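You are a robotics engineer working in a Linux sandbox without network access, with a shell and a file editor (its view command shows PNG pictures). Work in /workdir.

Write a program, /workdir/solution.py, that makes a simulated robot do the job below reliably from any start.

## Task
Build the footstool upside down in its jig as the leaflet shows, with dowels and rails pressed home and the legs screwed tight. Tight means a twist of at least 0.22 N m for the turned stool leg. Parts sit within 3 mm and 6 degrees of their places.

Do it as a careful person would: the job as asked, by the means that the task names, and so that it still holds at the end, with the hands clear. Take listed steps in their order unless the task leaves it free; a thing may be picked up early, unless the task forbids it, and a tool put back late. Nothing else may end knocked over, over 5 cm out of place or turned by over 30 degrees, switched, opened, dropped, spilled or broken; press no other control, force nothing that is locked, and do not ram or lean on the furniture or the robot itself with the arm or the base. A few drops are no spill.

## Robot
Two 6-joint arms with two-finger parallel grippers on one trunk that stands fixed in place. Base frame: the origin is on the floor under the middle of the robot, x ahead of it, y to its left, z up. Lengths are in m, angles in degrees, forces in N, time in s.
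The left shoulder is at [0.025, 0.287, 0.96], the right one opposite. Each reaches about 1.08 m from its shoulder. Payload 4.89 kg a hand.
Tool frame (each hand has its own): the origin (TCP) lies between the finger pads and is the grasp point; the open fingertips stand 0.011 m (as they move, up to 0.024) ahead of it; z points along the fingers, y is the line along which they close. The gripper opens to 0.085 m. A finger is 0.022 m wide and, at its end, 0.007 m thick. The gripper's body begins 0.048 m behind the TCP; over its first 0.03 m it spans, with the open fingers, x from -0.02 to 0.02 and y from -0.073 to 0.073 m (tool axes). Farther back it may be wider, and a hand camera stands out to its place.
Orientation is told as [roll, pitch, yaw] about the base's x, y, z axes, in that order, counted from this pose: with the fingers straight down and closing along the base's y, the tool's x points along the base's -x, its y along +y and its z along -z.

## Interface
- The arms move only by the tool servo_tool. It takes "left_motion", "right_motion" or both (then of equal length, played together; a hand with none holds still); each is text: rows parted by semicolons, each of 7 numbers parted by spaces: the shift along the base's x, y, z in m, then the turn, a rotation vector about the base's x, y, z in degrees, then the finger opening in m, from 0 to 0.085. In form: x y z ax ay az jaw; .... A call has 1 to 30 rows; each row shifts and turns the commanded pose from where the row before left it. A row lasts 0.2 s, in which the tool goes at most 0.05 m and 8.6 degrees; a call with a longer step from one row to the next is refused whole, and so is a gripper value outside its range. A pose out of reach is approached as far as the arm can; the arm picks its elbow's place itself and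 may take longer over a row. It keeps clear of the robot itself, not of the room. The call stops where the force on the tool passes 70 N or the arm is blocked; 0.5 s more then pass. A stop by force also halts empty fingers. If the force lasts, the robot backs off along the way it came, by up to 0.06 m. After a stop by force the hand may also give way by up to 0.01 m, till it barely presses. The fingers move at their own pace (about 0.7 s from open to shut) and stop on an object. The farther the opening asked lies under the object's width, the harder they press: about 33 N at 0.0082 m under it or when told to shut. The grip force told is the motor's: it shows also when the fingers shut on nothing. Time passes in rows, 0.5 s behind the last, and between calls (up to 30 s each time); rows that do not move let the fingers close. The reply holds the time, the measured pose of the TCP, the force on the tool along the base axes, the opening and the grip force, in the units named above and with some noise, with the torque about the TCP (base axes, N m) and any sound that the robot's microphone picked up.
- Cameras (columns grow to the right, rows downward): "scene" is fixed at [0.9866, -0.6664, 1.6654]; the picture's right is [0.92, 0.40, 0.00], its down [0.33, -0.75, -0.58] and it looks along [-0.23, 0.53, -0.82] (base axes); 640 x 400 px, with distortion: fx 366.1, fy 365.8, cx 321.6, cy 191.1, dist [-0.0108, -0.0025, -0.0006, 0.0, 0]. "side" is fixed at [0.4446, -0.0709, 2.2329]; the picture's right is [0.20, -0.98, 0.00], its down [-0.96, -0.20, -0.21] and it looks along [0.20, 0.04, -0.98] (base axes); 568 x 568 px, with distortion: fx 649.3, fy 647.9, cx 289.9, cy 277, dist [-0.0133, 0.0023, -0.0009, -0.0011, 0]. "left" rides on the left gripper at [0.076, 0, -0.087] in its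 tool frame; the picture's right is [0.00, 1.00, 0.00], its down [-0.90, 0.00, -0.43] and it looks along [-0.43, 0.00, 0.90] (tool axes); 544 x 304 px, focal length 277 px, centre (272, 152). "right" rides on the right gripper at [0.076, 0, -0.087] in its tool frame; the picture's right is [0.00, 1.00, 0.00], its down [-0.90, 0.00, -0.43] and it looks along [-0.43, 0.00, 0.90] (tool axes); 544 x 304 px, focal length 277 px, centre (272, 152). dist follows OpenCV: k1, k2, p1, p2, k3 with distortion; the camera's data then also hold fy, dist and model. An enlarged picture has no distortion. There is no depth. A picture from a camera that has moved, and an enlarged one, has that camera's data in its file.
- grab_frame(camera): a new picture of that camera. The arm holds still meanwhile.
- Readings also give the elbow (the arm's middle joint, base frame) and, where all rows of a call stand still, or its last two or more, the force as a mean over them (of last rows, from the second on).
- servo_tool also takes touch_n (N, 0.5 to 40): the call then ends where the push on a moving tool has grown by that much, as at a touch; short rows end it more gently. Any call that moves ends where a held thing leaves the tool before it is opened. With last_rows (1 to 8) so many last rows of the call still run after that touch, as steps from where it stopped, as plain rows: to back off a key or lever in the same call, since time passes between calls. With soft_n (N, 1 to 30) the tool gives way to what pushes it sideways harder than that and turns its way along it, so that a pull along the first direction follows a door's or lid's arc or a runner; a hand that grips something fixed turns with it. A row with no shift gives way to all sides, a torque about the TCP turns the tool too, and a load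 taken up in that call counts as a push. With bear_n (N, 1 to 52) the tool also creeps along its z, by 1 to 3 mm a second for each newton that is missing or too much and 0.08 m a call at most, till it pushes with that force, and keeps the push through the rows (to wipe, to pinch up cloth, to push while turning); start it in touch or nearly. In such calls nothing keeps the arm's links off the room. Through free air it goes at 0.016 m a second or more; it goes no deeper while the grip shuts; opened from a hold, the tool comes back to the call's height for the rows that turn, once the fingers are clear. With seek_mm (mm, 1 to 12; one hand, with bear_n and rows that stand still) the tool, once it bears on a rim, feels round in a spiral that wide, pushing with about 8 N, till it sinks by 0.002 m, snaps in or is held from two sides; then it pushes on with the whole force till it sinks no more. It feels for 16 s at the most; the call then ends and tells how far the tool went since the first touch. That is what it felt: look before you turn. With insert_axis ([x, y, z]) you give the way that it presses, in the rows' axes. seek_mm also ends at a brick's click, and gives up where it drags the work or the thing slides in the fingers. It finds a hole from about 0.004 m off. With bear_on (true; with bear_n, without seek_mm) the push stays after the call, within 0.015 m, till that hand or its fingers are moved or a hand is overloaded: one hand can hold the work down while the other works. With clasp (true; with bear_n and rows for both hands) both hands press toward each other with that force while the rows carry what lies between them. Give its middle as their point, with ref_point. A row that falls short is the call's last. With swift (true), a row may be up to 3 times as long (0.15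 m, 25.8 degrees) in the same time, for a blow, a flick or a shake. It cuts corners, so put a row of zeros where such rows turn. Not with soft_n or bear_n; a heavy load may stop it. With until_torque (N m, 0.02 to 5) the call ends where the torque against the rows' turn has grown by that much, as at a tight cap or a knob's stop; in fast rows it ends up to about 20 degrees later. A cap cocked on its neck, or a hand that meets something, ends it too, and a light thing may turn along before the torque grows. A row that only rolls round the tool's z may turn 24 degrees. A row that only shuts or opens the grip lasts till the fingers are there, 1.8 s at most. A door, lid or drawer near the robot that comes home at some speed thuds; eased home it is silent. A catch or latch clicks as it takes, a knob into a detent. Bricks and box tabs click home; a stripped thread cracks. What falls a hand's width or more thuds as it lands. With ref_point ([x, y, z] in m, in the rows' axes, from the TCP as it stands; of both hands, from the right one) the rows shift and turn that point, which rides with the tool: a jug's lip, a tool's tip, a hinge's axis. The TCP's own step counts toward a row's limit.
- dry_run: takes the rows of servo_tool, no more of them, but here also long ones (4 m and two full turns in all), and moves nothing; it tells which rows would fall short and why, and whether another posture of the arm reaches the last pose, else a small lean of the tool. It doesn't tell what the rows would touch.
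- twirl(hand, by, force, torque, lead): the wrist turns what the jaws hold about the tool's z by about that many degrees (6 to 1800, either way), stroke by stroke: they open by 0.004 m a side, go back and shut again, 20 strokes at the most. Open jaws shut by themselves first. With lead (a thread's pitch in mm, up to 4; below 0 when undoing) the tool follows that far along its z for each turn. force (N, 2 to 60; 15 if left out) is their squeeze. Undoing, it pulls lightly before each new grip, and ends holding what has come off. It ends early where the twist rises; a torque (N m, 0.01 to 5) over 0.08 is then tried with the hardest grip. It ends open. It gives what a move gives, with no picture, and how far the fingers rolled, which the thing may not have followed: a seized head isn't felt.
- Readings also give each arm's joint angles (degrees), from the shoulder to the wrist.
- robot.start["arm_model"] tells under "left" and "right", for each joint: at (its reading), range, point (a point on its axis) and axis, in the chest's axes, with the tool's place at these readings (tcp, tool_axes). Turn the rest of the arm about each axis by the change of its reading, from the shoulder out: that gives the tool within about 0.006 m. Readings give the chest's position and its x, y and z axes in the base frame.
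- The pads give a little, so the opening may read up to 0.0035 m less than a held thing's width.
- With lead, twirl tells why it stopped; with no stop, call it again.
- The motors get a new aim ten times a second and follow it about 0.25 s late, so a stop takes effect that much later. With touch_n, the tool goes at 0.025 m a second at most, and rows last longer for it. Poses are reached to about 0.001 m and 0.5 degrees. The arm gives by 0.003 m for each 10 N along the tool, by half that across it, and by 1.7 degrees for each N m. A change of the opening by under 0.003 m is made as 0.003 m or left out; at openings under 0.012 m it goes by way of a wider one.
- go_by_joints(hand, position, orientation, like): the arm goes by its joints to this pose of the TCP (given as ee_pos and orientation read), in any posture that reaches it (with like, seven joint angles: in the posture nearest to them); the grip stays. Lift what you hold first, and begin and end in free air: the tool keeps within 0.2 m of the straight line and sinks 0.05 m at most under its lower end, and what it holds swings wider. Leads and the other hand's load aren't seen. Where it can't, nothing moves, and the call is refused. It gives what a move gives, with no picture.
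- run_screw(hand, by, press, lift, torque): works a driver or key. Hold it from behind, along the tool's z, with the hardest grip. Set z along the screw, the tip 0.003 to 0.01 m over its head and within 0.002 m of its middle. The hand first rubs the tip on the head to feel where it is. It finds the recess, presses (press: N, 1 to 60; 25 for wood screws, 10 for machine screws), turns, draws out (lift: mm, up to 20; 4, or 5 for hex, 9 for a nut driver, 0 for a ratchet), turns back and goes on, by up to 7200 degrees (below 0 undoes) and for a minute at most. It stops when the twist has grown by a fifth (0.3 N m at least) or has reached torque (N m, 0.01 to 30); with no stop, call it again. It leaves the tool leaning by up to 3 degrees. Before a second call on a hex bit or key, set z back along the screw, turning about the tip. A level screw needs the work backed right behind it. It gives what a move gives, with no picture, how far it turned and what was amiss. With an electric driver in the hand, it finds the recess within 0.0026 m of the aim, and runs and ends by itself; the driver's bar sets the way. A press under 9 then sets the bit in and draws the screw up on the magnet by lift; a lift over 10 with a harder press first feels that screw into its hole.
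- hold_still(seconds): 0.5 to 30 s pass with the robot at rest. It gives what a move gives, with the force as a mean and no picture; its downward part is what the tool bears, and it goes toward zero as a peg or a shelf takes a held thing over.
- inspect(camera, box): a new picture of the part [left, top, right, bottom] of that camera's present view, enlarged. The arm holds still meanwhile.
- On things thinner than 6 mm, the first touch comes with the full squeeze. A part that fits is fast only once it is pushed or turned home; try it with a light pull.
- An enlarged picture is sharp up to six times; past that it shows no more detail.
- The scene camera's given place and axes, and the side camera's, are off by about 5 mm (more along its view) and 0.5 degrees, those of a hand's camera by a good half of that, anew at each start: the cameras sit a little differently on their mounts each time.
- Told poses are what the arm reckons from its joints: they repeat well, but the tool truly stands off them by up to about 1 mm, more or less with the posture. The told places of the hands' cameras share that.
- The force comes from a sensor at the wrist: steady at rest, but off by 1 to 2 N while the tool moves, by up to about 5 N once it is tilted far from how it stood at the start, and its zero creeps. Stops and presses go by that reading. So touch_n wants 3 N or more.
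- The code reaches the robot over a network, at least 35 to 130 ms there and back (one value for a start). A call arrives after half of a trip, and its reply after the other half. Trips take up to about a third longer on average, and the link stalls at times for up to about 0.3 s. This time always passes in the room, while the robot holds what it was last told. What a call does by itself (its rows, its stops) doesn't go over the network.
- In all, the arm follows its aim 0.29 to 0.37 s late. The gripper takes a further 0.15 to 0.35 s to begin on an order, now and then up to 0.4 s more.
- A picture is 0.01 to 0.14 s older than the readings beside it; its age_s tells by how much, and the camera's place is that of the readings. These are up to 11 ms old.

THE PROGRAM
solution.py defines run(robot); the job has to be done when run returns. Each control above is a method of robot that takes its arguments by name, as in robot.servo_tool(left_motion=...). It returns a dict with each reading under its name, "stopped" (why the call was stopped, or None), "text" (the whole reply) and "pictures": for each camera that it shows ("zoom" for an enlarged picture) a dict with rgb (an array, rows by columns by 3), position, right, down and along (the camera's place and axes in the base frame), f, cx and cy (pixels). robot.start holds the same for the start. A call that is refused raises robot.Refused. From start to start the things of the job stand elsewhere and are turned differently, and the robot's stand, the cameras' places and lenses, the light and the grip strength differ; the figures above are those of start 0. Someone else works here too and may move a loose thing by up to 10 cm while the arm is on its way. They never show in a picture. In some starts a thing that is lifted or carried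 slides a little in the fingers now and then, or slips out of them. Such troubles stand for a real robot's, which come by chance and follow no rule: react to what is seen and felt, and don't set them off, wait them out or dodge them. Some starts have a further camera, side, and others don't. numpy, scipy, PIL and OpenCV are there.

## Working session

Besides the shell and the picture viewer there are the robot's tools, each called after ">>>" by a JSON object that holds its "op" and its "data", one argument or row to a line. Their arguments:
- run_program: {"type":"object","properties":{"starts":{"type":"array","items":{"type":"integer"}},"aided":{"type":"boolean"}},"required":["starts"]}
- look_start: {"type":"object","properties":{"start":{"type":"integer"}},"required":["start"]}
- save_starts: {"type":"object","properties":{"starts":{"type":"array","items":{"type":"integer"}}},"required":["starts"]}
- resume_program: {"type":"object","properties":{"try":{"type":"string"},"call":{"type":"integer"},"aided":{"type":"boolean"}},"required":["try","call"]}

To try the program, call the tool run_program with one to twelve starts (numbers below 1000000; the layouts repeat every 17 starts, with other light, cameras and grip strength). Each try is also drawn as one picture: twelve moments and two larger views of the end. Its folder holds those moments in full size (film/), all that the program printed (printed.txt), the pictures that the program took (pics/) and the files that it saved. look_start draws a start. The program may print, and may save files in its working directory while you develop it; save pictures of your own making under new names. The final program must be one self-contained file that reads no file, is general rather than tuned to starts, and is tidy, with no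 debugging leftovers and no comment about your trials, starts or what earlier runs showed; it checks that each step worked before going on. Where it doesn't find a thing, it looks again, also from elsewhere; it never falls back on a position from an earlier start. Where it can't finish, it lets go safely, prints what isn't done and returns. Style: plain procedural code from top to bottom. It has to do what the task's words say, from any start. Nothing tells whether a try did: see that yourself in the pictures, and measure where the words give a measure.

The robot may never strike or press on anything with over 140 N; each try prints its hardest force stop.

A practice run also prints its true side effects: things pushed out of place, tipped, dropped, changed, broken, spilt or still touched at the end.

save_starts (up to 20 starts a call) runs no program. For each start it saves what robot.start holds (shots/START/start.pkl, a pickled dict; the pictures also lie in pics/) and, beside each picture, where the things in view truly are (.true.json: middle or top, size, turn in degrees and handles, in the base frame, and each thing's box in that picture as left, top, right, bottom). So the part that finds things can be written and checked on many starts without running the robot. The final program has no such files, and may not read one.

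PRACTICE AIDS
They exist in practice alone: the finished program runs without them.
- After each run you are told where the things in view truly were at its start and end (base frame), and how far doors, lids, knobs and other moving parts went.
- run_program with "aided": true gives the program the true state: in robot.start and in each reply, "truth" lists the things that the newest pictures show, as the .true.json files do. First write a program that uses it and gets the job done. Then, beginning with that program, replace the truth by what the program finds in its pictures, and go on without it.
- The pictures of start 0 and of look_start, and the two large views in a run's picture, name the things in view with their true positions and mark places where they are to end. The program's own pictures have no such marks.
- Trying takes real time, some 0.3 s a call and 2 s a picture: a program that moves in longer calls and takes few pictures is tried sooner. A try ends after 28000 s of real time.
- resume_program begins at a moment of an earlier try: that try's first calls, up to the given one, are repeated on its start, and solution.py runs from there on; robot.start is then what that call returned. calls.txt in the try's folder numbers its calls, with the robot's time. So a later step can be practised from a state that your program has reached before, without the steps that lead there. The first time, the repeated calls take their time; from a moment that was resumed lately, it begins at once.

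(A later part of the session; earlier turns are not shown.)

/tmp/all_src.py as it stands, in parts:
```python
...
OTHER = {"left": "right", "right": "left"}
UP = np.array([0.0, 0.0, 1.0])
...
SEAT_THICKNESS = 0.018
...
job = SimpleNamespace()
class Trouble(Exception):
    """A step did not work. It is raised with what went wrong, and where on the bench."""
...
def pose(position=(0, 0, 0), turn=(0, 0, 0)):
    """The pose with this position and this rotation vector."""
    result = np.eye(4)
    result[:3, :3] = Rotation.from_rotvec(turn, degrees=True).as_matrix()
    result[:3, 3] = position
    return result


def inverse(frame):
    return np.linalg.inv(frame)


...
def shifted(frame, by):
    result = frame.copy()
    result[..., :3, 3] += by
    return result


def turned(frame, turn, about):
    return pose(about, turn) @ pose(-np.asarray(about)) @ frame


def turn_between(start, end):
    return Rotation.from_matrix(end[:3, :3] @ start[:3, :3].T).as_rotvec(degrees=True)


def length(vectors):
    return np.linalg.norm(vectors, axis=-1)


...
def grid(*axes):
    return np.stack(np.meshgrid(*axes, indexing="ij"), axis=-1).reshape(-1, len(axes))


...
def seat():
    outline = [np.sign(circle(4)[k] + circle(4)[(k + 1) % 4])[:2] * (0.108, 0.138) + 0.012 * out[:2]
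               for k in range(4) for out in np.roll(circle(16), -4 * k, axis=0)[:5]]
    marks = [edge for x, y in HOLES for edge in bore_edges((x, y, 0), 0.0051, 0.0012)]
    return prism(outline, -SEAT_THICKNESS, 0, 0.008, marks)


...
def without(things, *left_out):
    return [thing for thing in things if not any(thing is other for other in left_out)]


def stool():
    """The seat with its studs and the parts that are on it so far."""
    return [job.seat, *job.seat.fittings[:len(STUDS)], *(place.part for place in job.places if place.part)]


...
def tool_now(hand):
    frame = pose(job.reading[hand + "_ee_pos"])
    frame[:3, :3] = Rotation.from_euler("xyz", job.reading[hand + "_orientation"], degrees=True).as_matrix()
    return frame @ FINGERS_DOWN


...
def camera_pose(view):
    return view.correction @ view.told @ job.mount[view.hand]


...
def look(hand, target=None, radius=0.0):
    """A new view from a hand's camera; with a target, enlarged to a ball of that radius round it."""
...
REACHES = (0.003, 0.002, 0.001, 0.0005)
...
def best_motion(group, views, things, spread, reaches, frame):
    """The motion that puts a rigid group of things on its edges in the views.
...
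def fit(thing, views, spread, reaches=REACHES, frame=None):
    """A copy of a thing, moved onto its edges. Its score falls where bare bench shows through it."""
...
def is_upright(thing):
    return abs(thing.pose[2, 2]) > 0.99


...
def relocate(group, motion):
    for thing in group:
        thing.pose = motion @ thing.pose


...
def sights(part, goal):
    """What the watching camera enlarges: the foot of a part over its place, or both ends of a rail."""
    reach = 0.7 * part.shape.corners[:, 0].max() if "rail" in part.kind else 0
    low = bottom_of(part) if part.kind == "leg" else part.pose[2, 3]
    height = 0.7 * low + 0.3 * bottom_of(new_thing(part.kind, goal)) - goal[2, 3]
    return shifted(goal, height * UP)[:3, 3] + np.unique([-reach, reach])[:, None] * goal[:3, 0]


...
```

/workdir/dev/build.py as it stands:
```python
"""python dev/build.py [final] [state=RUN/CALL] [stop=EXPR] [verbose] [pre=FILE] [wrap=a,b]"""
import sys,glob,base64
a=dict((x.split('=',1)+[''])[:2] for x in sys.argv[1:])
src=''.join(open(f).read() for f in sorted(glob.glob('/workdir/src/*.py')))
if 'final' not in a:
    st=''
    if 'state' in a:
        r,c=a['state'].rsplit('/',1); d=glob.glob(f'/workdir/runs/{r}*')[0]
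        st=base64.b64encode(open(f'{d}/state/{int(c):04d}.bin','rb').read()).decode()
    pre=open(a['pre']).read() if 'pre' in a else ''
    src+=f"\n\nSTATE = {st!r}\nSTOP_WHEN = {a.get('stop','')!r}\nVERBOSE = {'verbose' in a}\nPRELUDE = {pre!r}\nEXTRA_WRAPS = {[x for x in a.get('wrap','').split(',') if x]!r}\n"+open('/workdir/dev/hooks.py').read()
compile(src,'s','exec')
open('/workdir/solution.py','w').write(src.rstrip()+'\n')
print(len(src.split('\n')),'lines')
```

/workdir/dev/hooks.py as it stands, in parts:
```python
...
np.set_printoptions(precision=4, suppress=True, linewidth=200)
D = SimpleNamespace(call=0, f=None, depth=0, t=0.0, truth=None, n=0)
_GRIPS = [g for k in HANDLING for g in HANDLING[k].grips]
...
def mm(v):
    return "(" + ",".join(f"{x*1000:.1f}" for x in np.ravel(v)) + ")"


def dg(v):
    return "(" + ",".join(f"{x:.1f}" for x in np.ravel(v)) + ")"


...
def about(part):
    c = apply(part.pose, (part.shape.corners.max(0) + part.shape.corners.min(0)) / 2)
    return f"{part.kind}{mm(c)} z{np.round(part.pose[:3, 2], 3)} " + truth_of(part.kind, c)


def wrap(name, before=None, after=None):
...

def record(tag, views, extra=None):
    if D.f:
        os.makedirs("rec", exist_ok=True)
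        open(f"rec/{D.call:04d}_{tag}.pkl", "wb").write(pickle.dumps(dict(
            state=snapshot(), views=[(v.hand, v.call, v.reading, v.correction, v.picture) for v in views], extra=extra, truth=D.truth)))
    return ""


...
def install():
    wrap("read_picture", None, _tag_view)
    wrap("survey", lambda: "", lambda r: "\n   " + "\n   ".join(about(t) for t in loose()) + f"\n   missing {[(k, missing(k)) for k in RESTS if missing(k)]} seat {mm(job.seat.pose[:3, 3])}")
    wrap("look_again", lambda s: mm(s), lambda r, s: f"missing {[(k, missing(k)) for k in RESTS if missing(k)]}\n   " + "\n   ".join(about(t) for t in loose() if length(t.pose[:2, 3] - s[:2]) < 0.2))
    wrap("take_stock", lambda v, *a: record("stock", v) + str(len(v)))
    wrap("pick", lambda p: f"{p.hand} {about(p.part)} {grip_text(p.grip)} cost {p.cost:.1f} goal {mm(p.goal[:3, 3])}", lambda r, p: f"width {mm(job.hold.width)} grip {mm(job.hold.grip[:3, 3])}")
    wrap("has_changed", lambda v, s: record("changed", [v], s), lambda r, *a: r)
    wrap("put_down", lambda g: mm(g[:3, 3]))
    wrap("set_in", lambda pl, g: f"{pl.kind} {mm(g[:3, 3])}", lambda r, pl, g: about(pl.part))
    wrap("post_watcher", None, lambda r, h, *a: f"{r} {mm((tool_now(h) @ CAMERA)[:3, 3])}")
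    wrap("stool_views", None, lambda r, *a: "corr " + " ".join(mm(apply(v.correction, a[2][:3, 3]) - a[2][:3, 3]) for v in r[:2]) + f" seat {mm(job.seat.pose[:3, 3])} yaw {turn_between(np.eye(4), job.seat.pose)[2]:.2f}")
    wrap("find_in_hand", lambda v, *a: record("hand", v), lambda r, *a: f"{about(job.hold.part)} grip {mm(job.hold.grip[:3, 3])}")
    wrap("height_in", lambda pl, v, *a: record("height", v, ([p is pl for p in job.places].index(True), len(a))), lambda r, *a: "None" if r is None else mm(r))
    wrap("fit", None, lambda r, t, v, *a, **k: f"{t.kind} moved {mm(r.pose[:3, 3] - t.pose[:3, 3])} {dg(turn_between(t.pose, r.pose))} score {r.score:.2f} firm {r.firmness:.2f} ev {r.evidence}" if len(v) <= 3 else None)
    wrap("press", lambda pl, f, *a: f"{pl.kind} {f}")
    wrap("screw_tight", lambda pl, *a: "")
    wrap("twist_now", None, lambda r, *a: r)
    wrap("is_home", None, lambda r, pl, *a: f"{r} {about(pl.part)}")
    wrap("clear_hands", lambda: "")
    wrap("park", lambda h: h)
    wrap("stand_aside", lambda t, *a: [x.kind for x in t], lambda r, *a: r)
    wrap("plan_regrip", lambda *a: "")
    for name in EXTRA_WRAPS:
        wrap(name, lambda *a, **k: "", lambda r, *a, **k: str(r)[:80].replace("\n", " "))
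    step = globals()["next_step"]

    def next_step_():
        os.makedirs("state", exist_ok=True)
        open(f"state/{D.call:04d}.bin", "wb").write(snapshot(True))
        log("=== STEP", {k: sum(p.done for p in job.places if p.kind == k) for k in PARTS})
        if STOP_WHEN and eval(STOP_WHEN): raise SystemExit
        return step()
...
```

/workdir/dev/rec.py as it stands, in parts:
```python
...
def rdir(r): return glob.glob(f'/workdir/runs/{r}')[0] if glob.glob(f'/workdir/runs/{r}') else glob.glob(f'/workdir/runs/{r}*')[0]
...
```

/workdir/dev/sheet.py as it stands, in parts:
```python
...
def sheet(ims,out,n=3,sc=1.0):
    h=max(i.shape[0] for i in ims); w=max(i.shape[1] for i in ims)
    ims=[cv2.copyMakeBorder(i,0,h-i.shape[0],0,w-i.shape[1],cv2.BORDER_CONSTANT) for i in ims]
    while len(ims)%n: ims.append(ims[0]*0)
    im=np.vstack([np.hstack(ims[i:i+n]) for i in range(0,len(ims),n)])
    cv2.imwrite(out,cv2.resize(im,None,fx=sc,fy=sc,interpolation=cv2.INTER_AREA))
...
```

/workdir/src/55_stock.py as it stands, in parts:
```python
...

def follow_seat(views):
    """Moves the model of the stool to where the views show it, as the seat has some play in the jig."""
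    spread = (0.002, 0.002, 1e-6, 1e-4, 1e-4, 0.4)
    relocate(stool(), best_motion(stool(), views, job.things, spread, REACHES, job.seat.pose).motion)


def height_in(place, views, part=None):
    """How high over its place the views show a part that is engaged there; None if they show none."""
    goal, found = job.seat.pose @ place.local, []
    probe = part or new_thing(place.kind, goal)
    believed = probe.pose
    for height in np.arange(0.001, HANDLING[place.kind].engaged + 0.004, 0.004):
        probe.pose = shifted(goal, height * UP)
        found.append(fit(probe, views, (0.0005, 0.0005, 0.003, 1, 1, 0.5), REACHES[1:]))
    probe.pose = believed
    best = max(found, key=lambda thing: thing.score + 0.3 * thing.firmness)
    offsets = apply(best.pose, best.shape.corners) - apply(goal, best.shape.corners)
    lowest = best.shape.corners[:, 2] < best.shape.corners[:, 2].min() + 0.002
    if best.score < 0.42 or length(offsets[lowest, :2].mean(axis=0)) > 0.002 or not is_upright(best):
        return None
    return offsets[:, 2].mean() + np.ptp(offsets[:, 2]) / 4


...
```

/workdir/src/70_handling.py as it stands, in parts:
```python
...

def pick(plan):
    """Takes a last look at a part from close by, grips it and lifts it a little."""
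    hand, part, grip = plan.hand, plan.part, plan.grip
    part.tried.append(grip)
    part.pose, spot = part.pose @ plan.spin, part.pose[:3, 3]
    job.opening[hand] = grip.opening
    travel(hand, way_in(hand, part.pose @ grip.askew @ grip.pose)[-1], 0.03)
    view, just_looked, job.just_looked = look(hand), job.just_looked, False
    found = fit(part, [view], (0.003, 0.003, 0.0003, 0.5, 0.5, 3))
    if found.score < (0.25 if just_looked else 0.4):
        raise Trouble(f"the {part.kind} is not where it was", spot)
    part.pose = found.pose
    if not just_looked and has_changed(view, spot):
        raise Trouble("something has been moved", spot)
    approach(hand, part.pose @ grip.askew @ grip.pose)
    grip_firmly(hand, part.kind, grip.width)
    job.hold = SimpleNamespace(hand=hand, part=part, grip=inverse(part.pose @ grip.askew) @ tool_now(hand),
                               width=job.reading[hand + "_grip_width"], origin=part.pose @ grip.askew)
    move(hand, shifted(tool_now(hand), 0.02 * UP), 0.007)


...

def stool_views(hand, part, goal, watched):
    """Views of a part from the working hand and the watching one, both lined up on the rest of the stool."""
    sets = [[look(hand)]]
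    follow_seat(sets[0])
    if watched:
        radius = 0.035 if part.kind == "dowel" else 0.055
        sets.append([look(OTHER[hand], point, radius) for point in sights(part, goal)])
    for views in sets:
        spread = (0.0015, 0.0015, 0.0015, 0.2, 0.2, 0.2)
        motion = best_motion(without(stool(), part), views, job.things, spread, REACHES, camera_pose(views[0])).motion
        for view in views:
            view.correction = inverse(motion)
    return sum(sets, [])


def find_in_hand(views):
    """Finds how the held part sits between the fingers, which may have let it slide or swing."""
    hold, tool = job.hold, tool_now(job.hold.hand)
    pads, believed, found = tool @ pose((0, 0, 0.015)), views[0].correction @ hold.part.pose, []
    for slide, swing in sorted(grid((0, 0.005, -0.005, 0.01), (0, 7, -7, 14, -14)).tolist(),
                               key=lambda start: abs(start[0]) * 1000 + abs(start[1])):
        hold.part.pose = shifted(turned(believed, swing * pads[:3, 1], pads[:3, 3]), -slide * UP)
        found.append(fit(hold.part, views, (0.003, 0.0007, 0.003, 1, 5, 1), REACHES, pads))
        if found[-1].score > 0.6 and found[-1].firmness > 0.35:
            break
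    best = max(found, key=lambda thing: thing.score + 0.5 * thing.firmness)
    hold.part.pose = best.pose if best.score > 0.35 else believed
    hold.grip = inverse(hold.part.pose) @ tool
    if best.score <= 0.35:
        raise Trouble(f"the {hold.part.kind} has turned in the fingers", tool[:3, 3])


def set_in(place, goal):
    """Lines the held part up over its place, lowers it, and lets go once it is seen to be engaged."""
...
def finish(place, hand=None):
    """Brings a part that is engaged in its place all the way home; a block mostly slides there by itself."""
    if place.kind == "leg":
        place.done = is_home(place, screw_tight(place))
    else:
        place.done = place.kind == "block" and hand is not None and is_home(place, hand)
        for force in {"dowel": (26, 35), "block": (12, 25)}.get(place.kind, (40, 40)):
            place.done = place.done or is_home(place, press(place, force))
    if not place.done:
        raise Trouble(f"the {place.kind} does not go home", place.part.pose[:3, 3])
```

View /workdir/v/a.png

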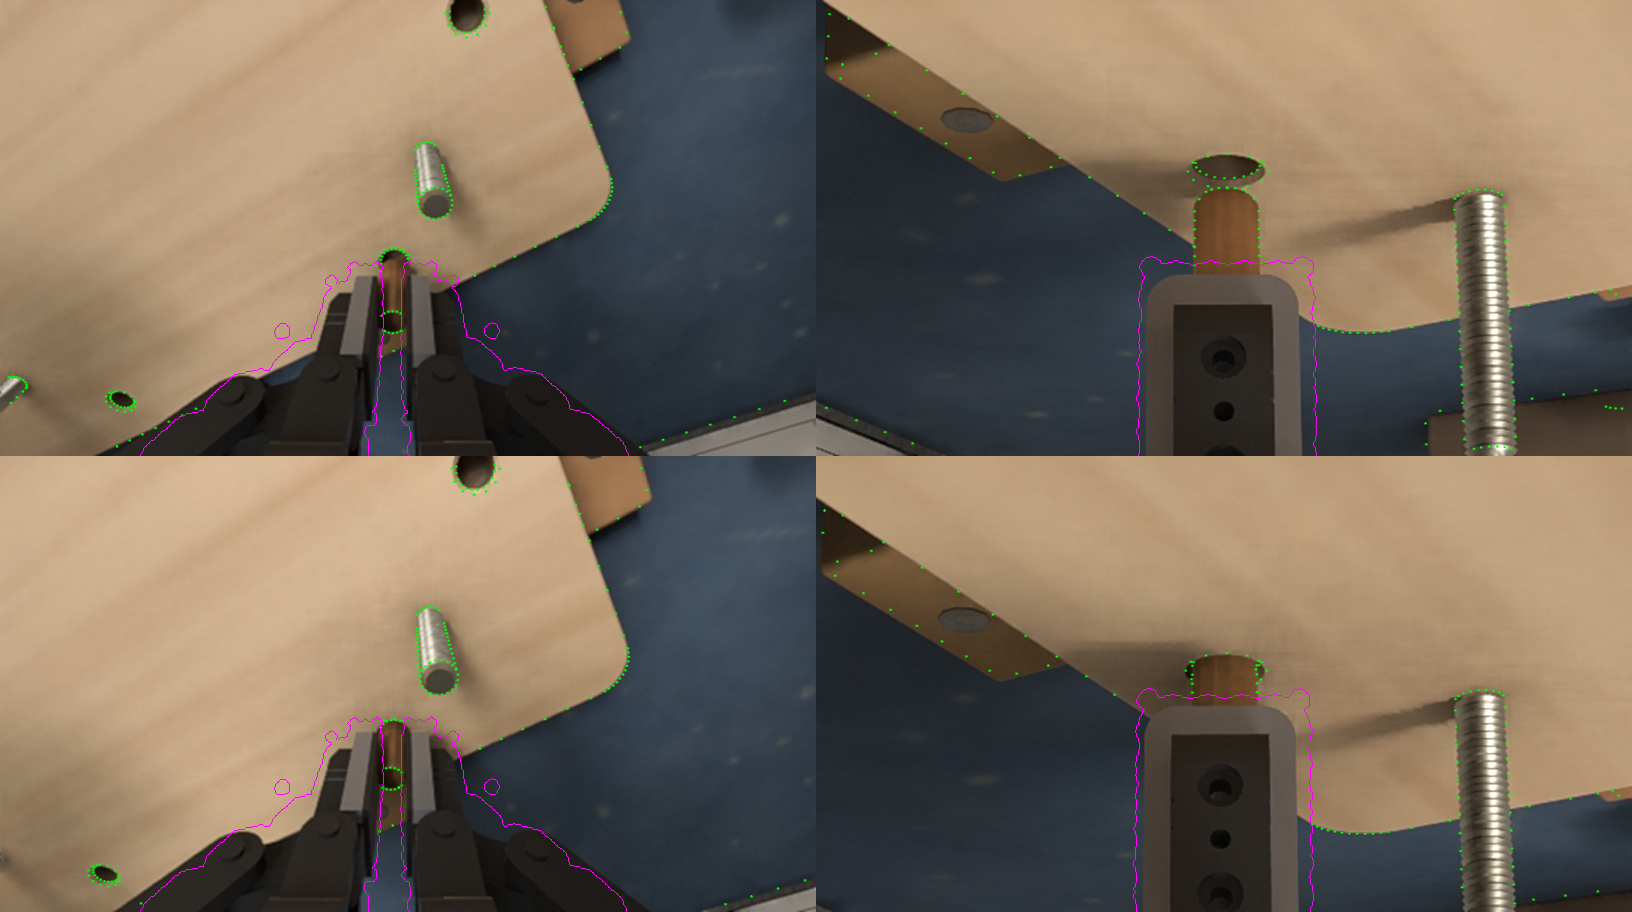

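```bash
cd /workdir; cat > dev/lg.sh <<'E'
#!/bin/bash
# lg.sh RUN FROM TO [extra grep -v]
awk -v a=${2:-0} -v b=${3:-99999} '/^\[/{split(substr($1,2),x," "); c=x[1]+0} c>=a && c<=b' /workdir/runs/$1/dbg.txt | grep -v "~ servo_tool [a-z]* {} *  p" | grep -v "fit -> \|find_in_hand $\|height_in $\|has_changed $\| park \|${4:-zzzz}" | sed -e 's/; the commanded pose now lies.*tool got//' -e 's/the force on the tool changed by as much as was asked/touch/' -e 's/ cpu=[0-9]*//' -e 's/~ servo_tool/~/' -e 's/stopped in //' -e 's/ (\(left\|right\) hand)//' | cut -c1-${W:-200}
E
chmod +x dev/lg.sh; dev/lg.sh 015_start9 150 270 "stool_views\|touch_n': 5}   p"; echo; dev/lg.sh 015_start10 120 300 "stool_views\|touch_n': 5}   p\|find_in_hand ->\|^   "
```

```text
[153 t=285]   find_in_hand -> dowel(889.7,169.3,777.3) z[-0.007 -0.003  1.   ] truth(890.0,170.0,778.0) tilt 1 yaw -35.0 grip (0.2,0.6,25.6)
[155 t=291]   ~ left {'touch_n': 7} STOP:row 14: touch  p (890.2,169.2,791.3) F (0.0,-0.1,0.5) M [ 0.05 -0.07 -0.01] w (10.0)
[157 t=291]   height_in -> None
[160 t=293]   find_in_hand -> dowel(888.6,169.0,782.4) z[-0.008 -0.004  1.   ] truth(889.0,170.0,783.0) tilt 1 yaw -36.0 grip (0.5,0.9,25.7)
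[164 t=296]   find_in_hand -> dowel(889.7,169.4,777.4) z[-0.003 -0.007  1.   ] truth(890.0,170.0,778.0) tilt 2 yaw -36.0 grip (0.1,1.0,25.8)
[168 t=299]   find_in_hand -> dowel(888.4,169.4,777.3) z[-0.015  0.002  1.   ] truth(889.0,170.0,778.0) tilt 2 yaw -36.0 grip (0.3,1.1,25.8)
[170 t=305]   ~ left {'touch_n': 7} STOP:row 15: touch  p (890.6,169.8,791.5) F (-0.2,-0.2,0.4) M [ 0.04 -0.02 -0.02] w (10.0)
[172 t=305]   height_in -> None
[175 t=307]   find_in_hand -> dowel(889.5,169.6,781.8) z[-0.001 -0.     1.   ] truth(890.0,170.0,783.0) tilt 2 yaw -36.0 grip (0.4,1.0,26.0)
[179 t=310]   find_in_hand -> dowel(888.3,169.2,777.7) z[ 0.001 -0.02   1.   ] truth(889.0,170.0,778.0) tilt 2 yaw -36.0 grip (-0.1,1.3,25.9)
[181 t=315]   ~ left {'touch_n': 7} STOP:row 14: touch  p (890.3,170.5,791.4) F (0.6,0.1,1.2) M [-0.02  0.    0.01] w (10.0)
[183 t=315]   height_in -> None
[186 t=317]   find_in_hand -> dowel(887.8,169.1,782.6) z[0.005 0.002 1.   ] truth(888.0,170.0,783.0) tilt 3 yaw -36.0 grip (-0.1,1.3,25.6)
[190 t=320]   find_in_hand -> dowel(888.0,169.2,777.2) z[0.001 0.014 1.   ] truth(888.0,170.0,778.0) tilt 3 yaw -36.0 grip (0.1,1.2,25.9)
[192 t=326]   ~ left {'touch_n': 7} STOP:row 14: touch  p (890.2,169.6,791.5) F (0.3,0.4,0.8) M [ 0.01 -0.11 -0.01] w (10.0)
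[194 t=326]   height_in -> (5.9)
[196 t=329] set_in -> dowel(888.4,169.0,765.8) z[0. 0. 1.] truth(889.0,170.0,767.0) tilt 2 yaw -36.0
[196 t=329] press dowel 26
[199 t=338]   ~ left {'touch_n': 26} STOP:row 22: touch  p (889.6,168.8,802.9) F (-1.4,-0.1,3.0) M [-0.07 -0.01 -0.01] w (0.0)
[200 t=339]   post_watcher -> True (712.6,-8.1,874.7)
[202 t=339]   height_in -> (5.2)
[202 t=339] is_home -> False dowel(888.3,169.1,765.0) z[0. 0. 1.] truth(890.0,170.0,765.0) tilt 3 yaw -36.0
[202 t=339] press dowel 35
[205 t=348]   ~ left {'touch_n': 35} STOP:row 25: touch ['heard: snap'] p (889.2,168.7,798.4) F (-2.4,0.3,4.8) M [ 0.   -0.02  0.02] w (0.0)
[206 t=349]   post_watcher -> True (712.6,-8.1,874.7)
[208 t=349]   height_in -> (0.6)
[208 t=349] is_home -> True dowel(888.2,168.8,759.9) z[0. 0. 1.] truth(889.0,170.0,760.0) tilt 2 yaw -36.0
[208 t=349] === STEP {'dowel': np.int64(1), 'long rail': 0, 'short rail': 0, 'block': 0, 'leg': 0}
[208 t=349] pick left dowel(692.5,-83.0,754.4) z[ 0. -0.  1.] truth(692.0,-85.0,755.0) tilt 0 yaw 107.0 grip(cost 0.0 tilt 0 p(0.0,-0.0,26.3) lean 0) cost 2.7 goal (828.6,229.2,759.9)
[212 t=366]   has_changed -> False
[216 t=375] pick -> width (9.5) grip (0.7,0.1,26.6)
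[216 t=375] set_in dowel (828.6,229.2,759.9)
[220 t=390]   post_watcher -> True (703.3,11.3,874.7)
[222 t=390]   find_in_hand -> dowel(827.5,228.8,786.9) z[ 0.006 -0.005  1.   ] truth(828.0,229.0,788.0) tilt 0 yaw 138.0 grip (0.1,-0.4,26.9)
[226 t=393]   find_in_hand -> dowel(828.8,228.1,776.6) z[-0.025 -0.001  1.   ] truth(830.0,229.0,777.0) tilt 1 yaw 138.0 grip (-0.6,-0.9,26.6)
[230 t=396]   find_in_hand -> dowel(828.7,228.6,777.8) z[-0.01  -0.002  1.   ] truth(830.0,229.0,778.0) tilt 1 yaw 138.0 grip (-1.0,-1.3,26.2)
[232 t=402]   ~ left {'touch_n': 7} STOP:row 13: touch  p (830.0,229.7,792.0) F (0.1,0.3,-0.3) M [-0.01 -0.01 -0.01] w (9.5)
[234 t=402]   height_in -> None
[237 t=404]   find_in_hand -> dowel(828.5,228.8,783.0) z[ 0.014 -0.006  1.   ] truth(829.0,230.0,783.0) tilt 2 yaw 138.0 grip (-0.4,-1.3,26.3)
[241 t=406]   find_in_hand -> dowel(829.1,228.9,777.6) z[-0.021  0.005  1.   ] truth(830.0,230.0,778.0) tilt 1 yaw 138.0 grip (-1.1,-1.4,26.4)
[243 t=412]   ~ left {'touch_n': 7} STOP:row 14: touch  p (830.3,229.4,792.0) F (0.0,0.4,-0.1) M [-0.06 -0.08  0.  ] w (9.5)
[245 t=412]   height_in -> None
[248 t=414]   find_in_hand -> dowel(828.4,229.0,782.4) z[ 0.031 -0.019  0.999] truth(829.0,230.0,783.0) tilt 2 yaw 138.0 grip (0.1,-1.3,26.5)
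[252 t=417]   find_in_hand -> dowel(827.7,229.7,777.5) z[-0.026  0.008  1.   ] truth(829.0,230.0,778.0) tilt 1 yaw 138.0 grip (-0.9,-1.4,26.6)
[256 t=420]   find_in_hand -> dowel(828.3,228.8,777.3) z[ 0.015 -0.008  1.   ] truth(829.0,229.0,778.0) tilt 2 yaw 138.0 grip (-0.4,-1.4,26.0)
[258 t=426]   ~ left {'touch_n': 7} STOP:row 14: touch  p (829.6,230.4,792.3) F (0.1,-0.4,0.4) M [ 0.06 -0.09  0.01] w (9.5)
[260 t=426]   height_in -> (6.6)
[262 t=430] set_in -> dowel(828.5,228.9,766.5) z[0. 0. 1.] truth(829.0,230.0,766.0) tilt 2 yaw 138.0
[262 t=430] press dowel 26
[265 t=439]   ~ left {'touch_n': 26} STOP:row 27: touch ['heard: snap'] p (829.7,228.4,798.4) F (-2.4,0.1,3.9) M [ 0.01 -0.03  0.  ] w (0.0)
[266 t=441]   post_watcher -> True (703.3,11.2,874.8)
[268 t=441]   height_in -> (0.2)
[268 t=441] is_home -> True dowel(828.5,228.9,759.9) z[0. 0. 1.] truth(829.0,230.0,760.0) tilt 2 yaw 138.0
[268 t=441] === STEP {'dowel': np.int64(2), 'long rail': 0, 'short rail': 0, 'block': 0, 'leg': 0}
[268 t=441] END {'dowel': np.int64(2), 'long rail': 0, 'short rail': 0, 'block': 0, 'leg': 0}

[121 t=219]   take_stock 4
[121 t=219]     height_in -> None
[121 t=219]     height_in -> None
[121 t=219]     height_in -> None
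[121 t=219]     height_in -> None
[121 t=219]     height_in -> None
[121 t=219]     height_in -> None
[121 t=219]     height_in -> None
[121 t=219] look_again -> missing []
[121 t=219] === STEP {'dowel': 0, 'long rail': 0, 'short rail': 0, 'block': 0, 'leg': 0}
[121 t=219] pick left dowel(728.0,-241.5,754.7) z[0. 0. 1.] truth(729.0,-241.0,755.0) tilt 0 yaw 8.0 grip(cost 0.7 tilt 15 p(-6.3,-0.0,25.5) lean 0) cost 2.4 goal (889.3,20.4,760.2)
[123 t=226] pick TROUBLE the dowel is not where it was
[123 t=226] clear_hands 
[123 t=226] look_again (728.0,-241.5,754.7)
[133 t=250]   take_stock 4
[133 t=250] look_again -> missing []
[133 t=250] === STEP {'dowel': 0, 'long rail': 0, 'short rail': 0, 'block': 0, 'leg': 0}
[133 t=250] pick right dowel(685.3,-549.3,754.7) z[-0. -0.  1.] truth(686.0,-549.0,755.0) tilt 0 yaw -114.0 grip(cost 0.7 tilt 15 p(-6.3,-0.0,25.5) lean 0) cost 2.5 goal (889.7,20.6,760.2)
[140 t=274] pick -> width (9.9) grip (-6.3,0.2,25.3)
[140 t=274] set_in dowel (889.7,20.6,760.2)
[143 t=288]   post_watcher -> True (672.4,146.5,876.2)
[159 t=304]   ~ right {'touch_n': 7} STOP:row 15: touch  p (887.6,15.9,790.9) F (1.2,0.4,1.3) M [0.04 0.02 0.04] w (9.9)
[161 t=304]   height_in -> None
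[178 t=321]   ~ right {'touch_n': 7} STOP:row 13: touch  p (887.4,15.8,791.1) F (0.2,-1.3,0.7) M [ 0.12 -0.05  0.05] w (9.9)
[180 t=321]   height_in -> None
[189 t=332]   ~ right {'touch_n': 7} STOP:row 16: touch  p (887.4,15.8,790.9) F (0.3,0.4,0.6) M [-0.06 -0.15 -0.01] w (9.9)
[191 t=332]   height_in -> None
[204 t=347]   ~ right {'touch_n': 7} STOP:row 16: touch  p (886.9,16.0,791.0) F (0.7,0.4,1.2) M [-0.04 -0.05  0.01] w (9.9)
[206 t=347]   height_in -> None
[209 t=349] set_in TROUBLE the dowel does not go into its place
[209 t=349] clear_hands 
[210 t=351]   put_down (685.6,-549.7,754.7)
[214 t=364]     ~ right {'touch_n': 4}   p (680.3,-550.0,779.6) F (-1.3,-0.1,4.3) M [ 0.05 -0.08  0.03] w (9.9)
[216 t=368] look_again (889.7,20.6,760.2)
[226 t=391]   take_stock 4
[226 t=391] look_again -> missing []
[226 t=391] === STEP {'dowel': 0, 'long rail': 0, 'short rail': 0, 'block': 0, 'leg': 0}
[226 t=391] pick right dowel(638.0,-514.0,754.7) z[0. 0. 1.] truth(639.0,-514.0,755.0) tilt 0 yaw -123.0 grip(cost 0.7 tilt 15 p(-6.3,-0.0,25.5) lean 0) cost 2.6 goal (888.5,21.2,760.2)
[233 t=411] pick -> width (9.6) grip (-6.8,-0.0,25.2)
[233 t=411] set_in dowel (888.5,21.2,760.2)
[237 t=429]   ~ right {} STOP:row 10: the held thing left the tool; the commanded pose is now the measured one ['heard: thud'] p (885.7,15.5,867.4) F (-0.2,-0.4,0.4) M [ 0.05 -0.02  0.04] w (0.0)
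[237 t=429] set_in TROUBLE a dowel slipped out of the fingers
[237 t=429] clear_hands 
[237 t=429] look_again (889.0,21.5,842.2)
[247 t=453]   take_stock 4
[247 t=453]     height_in -> None
[247 t=453]     height_in -> None
[247 t=453]     height_in -> None
[247 t=453]     height_in -> None
[247 t=453]     height_in -> None
[247 t=453]     height_in -> None
[247 t=453]     height_in -> None
[264 t=493]   take_stock 12
[264 t=493]     height_in -> None
[264 t=493]     height_in -> None
[264 t=493]     height_in -> None
[264 t=493]     height_in -> None
[264 t=493]     height_in -> None
[264 t=493]     height_in -> None
[264 t=493]     height_in -> None
[264 t=493]     height_in -> None
[290 t=552]   take_stock 24
[290 t=552]     height_in -> None
[290 t=552]     height_in -> None
[290 t=552]     height_in -> None
[290 t=552]     height_in -> None
[290 t=552]     height_in -> None
[290 t=552]     height_in -> None
[290 t=552]     height_in -> None
[290 t=552]     height_in -> None
[290 t=552] look_again -> missing []
[290 t=552] === STEP {'dowel': 0, 'long rail': 0, 'short rail': 0, 'block': 0, 'leg': 0}
[290 t=552] END {'dowel': 0, 'long rail': 0, 'short rail': 0, 'block': 0, 'leg': 0}
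```

```bash
cd /workdir; grep "^\[123 \|^\[58 \|^\[5[0-9] .*fit" runs/015_start10/dbg.txt | cut -c1-200; export OMP_NUM_THREADS=1 OPENBLAS_NUM_THREADS=1; cd dev; python - <<'E'
from rec import *
d=rdir('015_start10')
for f in sorted(glob.glob(d+'/rec/*')):
    R=pickle.load(open(f,'rb'))
    t=[x['centre'] for x in R['truth'] if 'dowel' in x['name'] and length(np.array(x['centre'][:2])-(0.965,-0.11))<0.04]
    if t: print(os.path.basename(f),t,end='; ')
E
cd ..; dev/lg.sh 015_start10 54 121 "stool_views\|touch_n': 5}   p\|find_in_hand ->\|^   \|height_in"
```

```text
[56 t=129 cpu=12]   fit -> dowel moved (0.0,-0.2,0.0) (-0.0,-0.0,0.0) score 0.42 firm 0.71 ev 20
[58 t=135 cpu=12]   ~ servo_tool right {'touch_n': 5}   p (951.2,-106.8,779.9) F (-0.4,-1.1,0.1) M [ 0.14 -0.06  0.06] w (18.3)
[123 t=226 cpu=19]   fit -> dowel moved (0.1,0.1,0.0) (0.0,-0.0,0.0) score 0.23 firm 0.26 ev 20
[123 t=226 cpu=19] pick TROUBLE the dowel is not where it was
[123 t=226 cpu=19] clear_hands 
[123 t=226 cpu=19] look_again (728.0,-241.5,754.7)
[123 t=226 cpu=19]   park left
0054_stock.pkl [[0.958, -0.104, 0.755]]; 0121_height.pkl [[0.972, -0.118, 0.745]]; 0121_stock.pkl [[0.972, -0.118, 0.745]]; 0133_stock.pkl [[0.972, -0.118, 0.745]]; 0145_hand.pkl [[0.972, -0.118, 0.745]]; 0149_hand.pkl [[0.972, -0.118, 0.745]]; 0153_hand.pkl [[0.972, -0.118, 0.745]]; 0157_hand.pkl [[0.972, -0.118, 0.745]]; 0161_height.pkl [[0.972, -0.118, 0.745]]; 0164_hand.pkl [[0.972, -0.118, 0.745]]; 0168_hand.pkl [[0.972, -0.118, 0.745]]; 0172_hand.pkl [[0.972, -0.118, 0.745]]; 0176_hand.pkl [[0.972, -0.118, 0.745]]; 0180_height.pkl [[0.972, -0.118, 0.745]]; 0183_hand.pkl [[0.972, -0.118, 0.745]]; 0187_hand.pkl [[0.972, -0.118, 0.745]]; 0191_height.pkl [[0.972, -0.118, 0.745]]; 0194_hand.pkl [[0.972, -0.118, 0.745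]]; 0198_hand.pkl [[0.972, -0.118, 0.745]]; 0202_hand.pkl [[0.972, -0.118, 0.745]]; 0206_height.pkl [[0.972, -0.118, 0.745]]; 0209_hand.pkl [[0.972, -0.118, 0.745]]; 0226_stock.pkl [[0.972, -0.118, 0.745]]; 0247_height.pkl [[0.972, -0.118, 0.745]]; 0247_stock.pkl [[0.972, -0.118, 0.745]]; 0264_height.pkl [[0.972, -0.118, 0.745]]; 0264_stock.pkl [[0.972, -0.118, 0.745]]; 0290_height.pkl [[0.972, -0.118, 0.745]]; 0290_stock.pkl [[0.972, -0.118, 0.745]]; [54 t=119]   take_stock 24
[54 t=119] survey -> 
[54 t=119] === STEP {'dowel': 0, 'long rail': 0, 'short rail': 0, 'block': 0, 'leg': 0}
[54 t=119] pick right dowel(957.0,-103.8,754.7) z[0. 0. 1.] truth(958.0,-104.0,755.0) tilt 0 yaw 153.0 grip(cost 0.7 tilt 15 p(-6.3,-0.0,25.5) lean 0) cost 2.3 goal (889.7,20.2,760.2)
[60 t=138] pick -> width (9.9) grip (-6.4,0.4,25.2)
[60 t=138] set_in dowel (889.7,20.2,760.2)
[63 t=148]   post_watcher -> True (672.3,145.8,875.6)
[71 t=157]   ~ right {'touch_n': 7} STOP:row 16: touch  p (885.5,14.0,790.7) F (1.1,-0.1,1.2) M [0.05 0.04 0.03] w (9.9)
[82 t=168]   ~ right {'touch_n': 7} STOP:row 15: touch  p (885.8,13.8,790.7) F (1.6,-0.6,0.3) M [0.16 0.07 0.06] w (9.9)
[93 t=179]   ~ right {'touch_n': 7} STOP:row 15: touch  p (885.9,13.9,790.8) F (0.7,-0.3,1.0) M [ 0.07 -0.05  0.02] w (9.9)
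[104 t=190]   ~ right {'touch_n': 7} STOP:row 13: touch  p (885.6,13.7,791.3) F (-0.3,-0.8,0.7) M [ 0.11 -0.09  0.01] w (9.9)
[109 t=192] set_in TROUBLE the dowel does not go into its place
[109 t=192] clear_hands 
[110 t=194]   put_down (957.0,-104.0,754.7)
[111 t=196]     ~ right {} STOP:row 9: the held thing left the tool; the commanded pose is now the measured one  p (951.0,-107.8,804.7) F (0.7,-0.2,0.0) M [0.03 0.07 0.04] w (0.0)
[111 t=196]   put_down TROUBLE a dowel slipped out of the fingers
[111 t=196] look_again (889.7,20.2,760.2)
[121 t=219]   take_stock 4
[121 t=219] look_again -> missing []
[121 t=219] === STEP {'dowel': 0, 'long rail': 0, 'short rail': 0, 'block': 0, 'leg': 0}
[121 t=219] pick left dowel(728.0,-241.5,754.7) z[0. 0. 1.] truth(729.0,-241.0,755.0) tilt 0 yaw 8.0 grip(cost 0.7 tilt 15 p(-6.3,-0.0,25.5) lean 0) cost 2.4 goal (889.3,20.4,760.2)
```

```bash
cd /workdir; export OMP_NUM_THREADS=1 OPENBLAS_NUM_THREADS=1; cd dev; python - <<'E'
from rec import *
ims=[]
for r,c in (('015_start10',123),('015_start10',56),('015_start9',212),('015_start17',58)):
    d=rdir(r)
    files=sorted((x for x in glob.glob(f'{d}/pics/*.png') if not os.path.basename(x).startswith('000')),key=lambda x:int(os.path.basename(x).split('_')[0]))
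    calls=[int(l.split()[0]) for l in open(d+'/calls.txt') if 'grab_frame' in l or 'inspect' in l]
    ims.append(cv2.resize(cv2.imread(dict(zip(calls,files))[c]),None,fx=1.4,fy=1.4))
sheet(ims,'/workdir/v/a.png',2)
E
```

```text
(no output)
```

View /workdir/v/a.png

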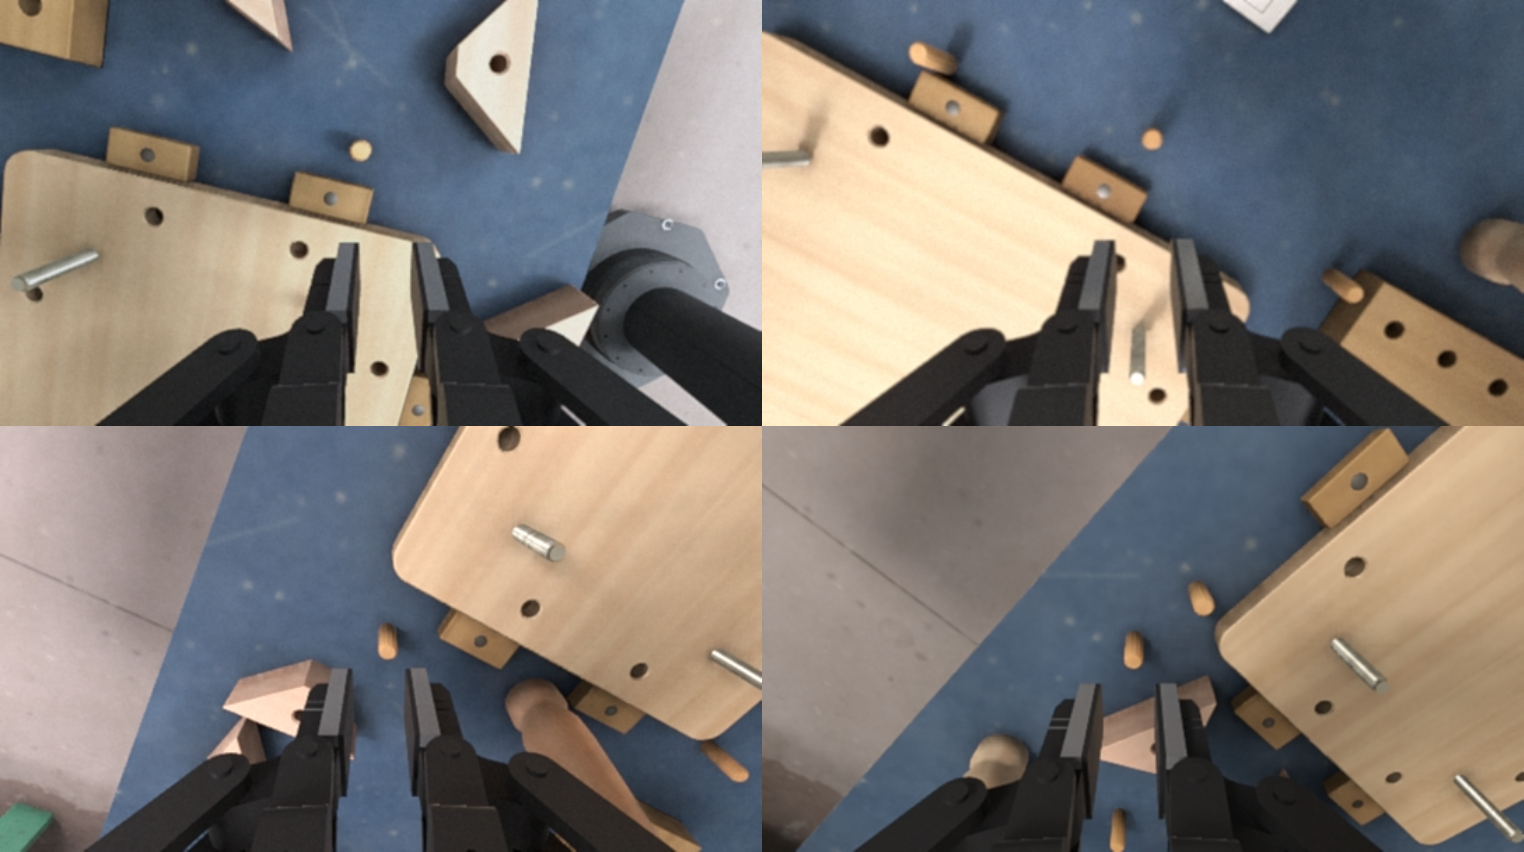

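```bash
cd /workdir; cat > dev/ed.py <<'E'
import glob
def rep(old,new,count=1):
    hits=[f for f in sorted(glob.glob('/workdir/src/*.py')) if old in open(f).read()]
    assert len(hits)==1,(hits,old[:60])
    s=open(hits[0]).read(); assert count==0 or s.count(old)==count,(s.count(old),old[:60])
    open(hits[0],'w').write(s.replace(old,new))
def func(name,new):
    """Replaces a whole top-level function."""
    import re
    for f in sorted(glob.glob('/workdir/src/*.py')):
        s=open(f).read(); m=re.search(r'^def '+name+r'\(.*?(?=^\S|\Z)',s,re.S|re.M) if '\ndef '+name+'(' in '\n'+s else None
        if m:
            i=m.start(); j=re.compile(r'^[^\s)]',re.M).search(s,s.index('\n',i)+1); j=j.start() if j else len(s)
            open(f,'w').write(s[:i]+(new.strip('\n')+'\n\n\n' if new.strip() else '')+s[j:]); return
    raise KeyError(name)
E
cd dev; python - <<'E'
from ed import *
func('follow_seat','''
def follow_seat(views):
    """Moves the model of the stool to where the views show it, as the seat has some play in the jig."""
    relocate(stool(), pose((job.bench_z + SEAT_THICKNESS - job.seat.pose[2, 3]) * UP))
    spread = (0.002, 0.002, 0.0003, 1e-4, 1e-4, 0.4)
    relocate(stool(), best_motion(stool(), views, job.things, spread, REACHES, job.seat.pose).motion)
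''')
rep('''    if best.score < 0.42 or length(offsets[lowest, :2].mean(axis=0)) > 0.002 or not is_upright(best):
        return None''','''    plain = best.score * (1 + 12 / (best.evidence + 3)) > 0.42
    if not plain or length(offsets[lowest, :2].mean(axis=0)) > 0.002 or not is_upright(best):
        return None''')
rep('''    if found.score < (0.25 if just_looked else 0.4):''','''    if found.score < (0.1 if just_looked else 0.2):''')
rep('''    job.hold = SimpleNamespace(hand=hand, part=part, grip=inverse(part.pose @ grip.askew) @ tool_now(hand),
                               width=job.reading[hand + "_grip_width"], origin=part.pose @ grip.askew)
''','''    origin = part.pose @ grip.askew
    job.hold = SimpleNamespace(hand=hand, part=part, grip=centred(inverse(origin) @ tool_now(hand), grip.pose),
                               planned=grip.pose, width=job.reading[hand + "_grip_width"], origin=origin)
''')
rep('''def pick(plan):''','''def centred(grip, planned):
    """A grip as the flat pads allow it: a part can only slide along them and swing between them."""
    off = inverse(planned) @ grip
    return planned @ pose(off[:3, 3] * (1, 0, 1), turn_between(np.eye(4), off) * (0, 1, 0))


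def pick(plan):''')
func('stool_views','''
def stool_views(hand, part, goal, watched):
    """Views of a part. The stool is lined up on the working hand's view, and the watcher's views on the stool."""
    own = look(hand)
    follow_seat([own])
    if not watched:
        return [own]
    views = [look(OTHER[hand], point, 0.035 if part.kind == "dowel" else 0.055) for point in sights(part, goal)]
    spread = (0.0015, 0.0015, 0.0002, 0.2, 0.2, 0.1)
    motion = best_motion(without(stool(), part), views, job.things, spread, REACHES, camera_pose(views[0])).motion
    for view in views:
        view.correction = inverse(motion)
    return [own] + views
''')
func('find_in_hand','''
def find_in_hand(views):
    """Finds how the held part sits between the fingers, which may have let it slide or swing."""
    hold, tool = job.hold, tool_now(job.hold.hand)
    pads, believed, found = tool @ pose((0, 0, 0.015)), tool @ inverse(centred(hold.grip, hold.planned)), []
    for slide, swing in sorted(grid((0, 0.005, -0.005, 0.01), (0, 7, -7, 14, -14)).tolist(),
                               key=lambda start: abs(start[0]) * 1000 + abs(start[1])):
        hold.part.pose = shifted(turned(believed, swing * pads[:3, 1], pads[:3, 3]), -slide * UP)
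        found.append(fit(hold.part, views, (0.003, 0.0002, 0.003, 0.3, 5, 0.3), REACHES, pads))
        found[-1].merit = found[-1].score + 0.5 * found[-1].firmness - 0.1 * (len(found) > 1)
        if found[0].merit > 0.72:
            break
    best = max(found, key=lambda thing: thing.merit)
    hold.part.pose = best.pose if best.score > 0.3 else believed
    hold.grip = inverse(hold.part.pose) @ tool
    if best.score <= 0.3:
        raise Trouble(f"the {hold.part.kind} has turned in the fingers", tool[:3, 3])
''')
rep('''{"dowel": (26, 35), "block": (12, 25)}''','''{"dowel": (34, 40), "block": (12, 25)}''')
s=open('hooks.py').read()
s=s.replace('''lambda r, *a: f"{about(job.hold.part)} grip {mm(job.hold.grip[:3, 3])}")''','''lambda r, *a: f"{about(job.hold.part)} off {mm((inverse(job.hold.planned) @ job.hold.grip)[:3, 3])} {dg(turn_between(np.eye(4), inverse(job.hold.planned) @ job.hold.grip))} " + fits())''')
s=s.replace('''lambda r, *a: "None" if r is None else mm(r))''','''lambda r, pl, v, *a: None if r is None and not a and not fits() else ("None" if r is None else mm(r)) + " " + fits())''')
s=s.replace('''def record(tag, views, extra=None):
''','''def fits():
    if not D.fits: return ""
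    b = max(D.fits, key=lambda t: getattr(t, "merit", t.score + 0.3 * t.firmness))
    return f"[{len(D.fits)}: s{b.score:.2f} f{b.firmness:.2f} n{b.evidence}]" if b.score > 0.15 else ""


def record(tag, views, extra=None):
    D.fits = []
''')
s=s.replace('''    wrap("fit", None,''','''    wrap("fit", None, lambda r, *a, **k: D.fits.append(r))
    wrap("fit", None,''').replace("truth=None, n=0)","truth=None, n=0, fits=[], troubles=0)")
s=s.replace('''    wrap("clear_hands", lambda: "")''','''    wrap("clear_hands", lambda: setattr(D, "troubles", D.troubles + 1) or "")''')
s=s.replace('''lambda r, p: f"width {mm(job.hold.width)} grip {mm(job.hold.grip[:3, 3])}")''','''lambda r, p: f"width {mm(job.hold.width)} " + D.seen)''')
s=s.replace('''    wrap("has_changed", lambda v, s: record("changed", [v], s), lambda r, *a: r)''','''    wrap("has_changed", lambda v, s: record("changed", [v], s), lambda r, *a: r or None)
    wrap("fit", None, lambda r, t, v, *a, **k: setattr(D, "seen", f"look s{r.score:.2f} n{r.evidence} moved {mm(r.pose[:3, 3] - t.pose[:3, 3])}"))''')
s=s.replace("sum(p.done for p in job.places if p.kind == k)","sum(int(p.done) for p in job.places if p.kind == k)")
open('hooks.py','w').write(s)
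E
cd ..; python dev/build.py stop="D.troubles>5 or D.call>1100" verbose
```

```text
1974 lines
```

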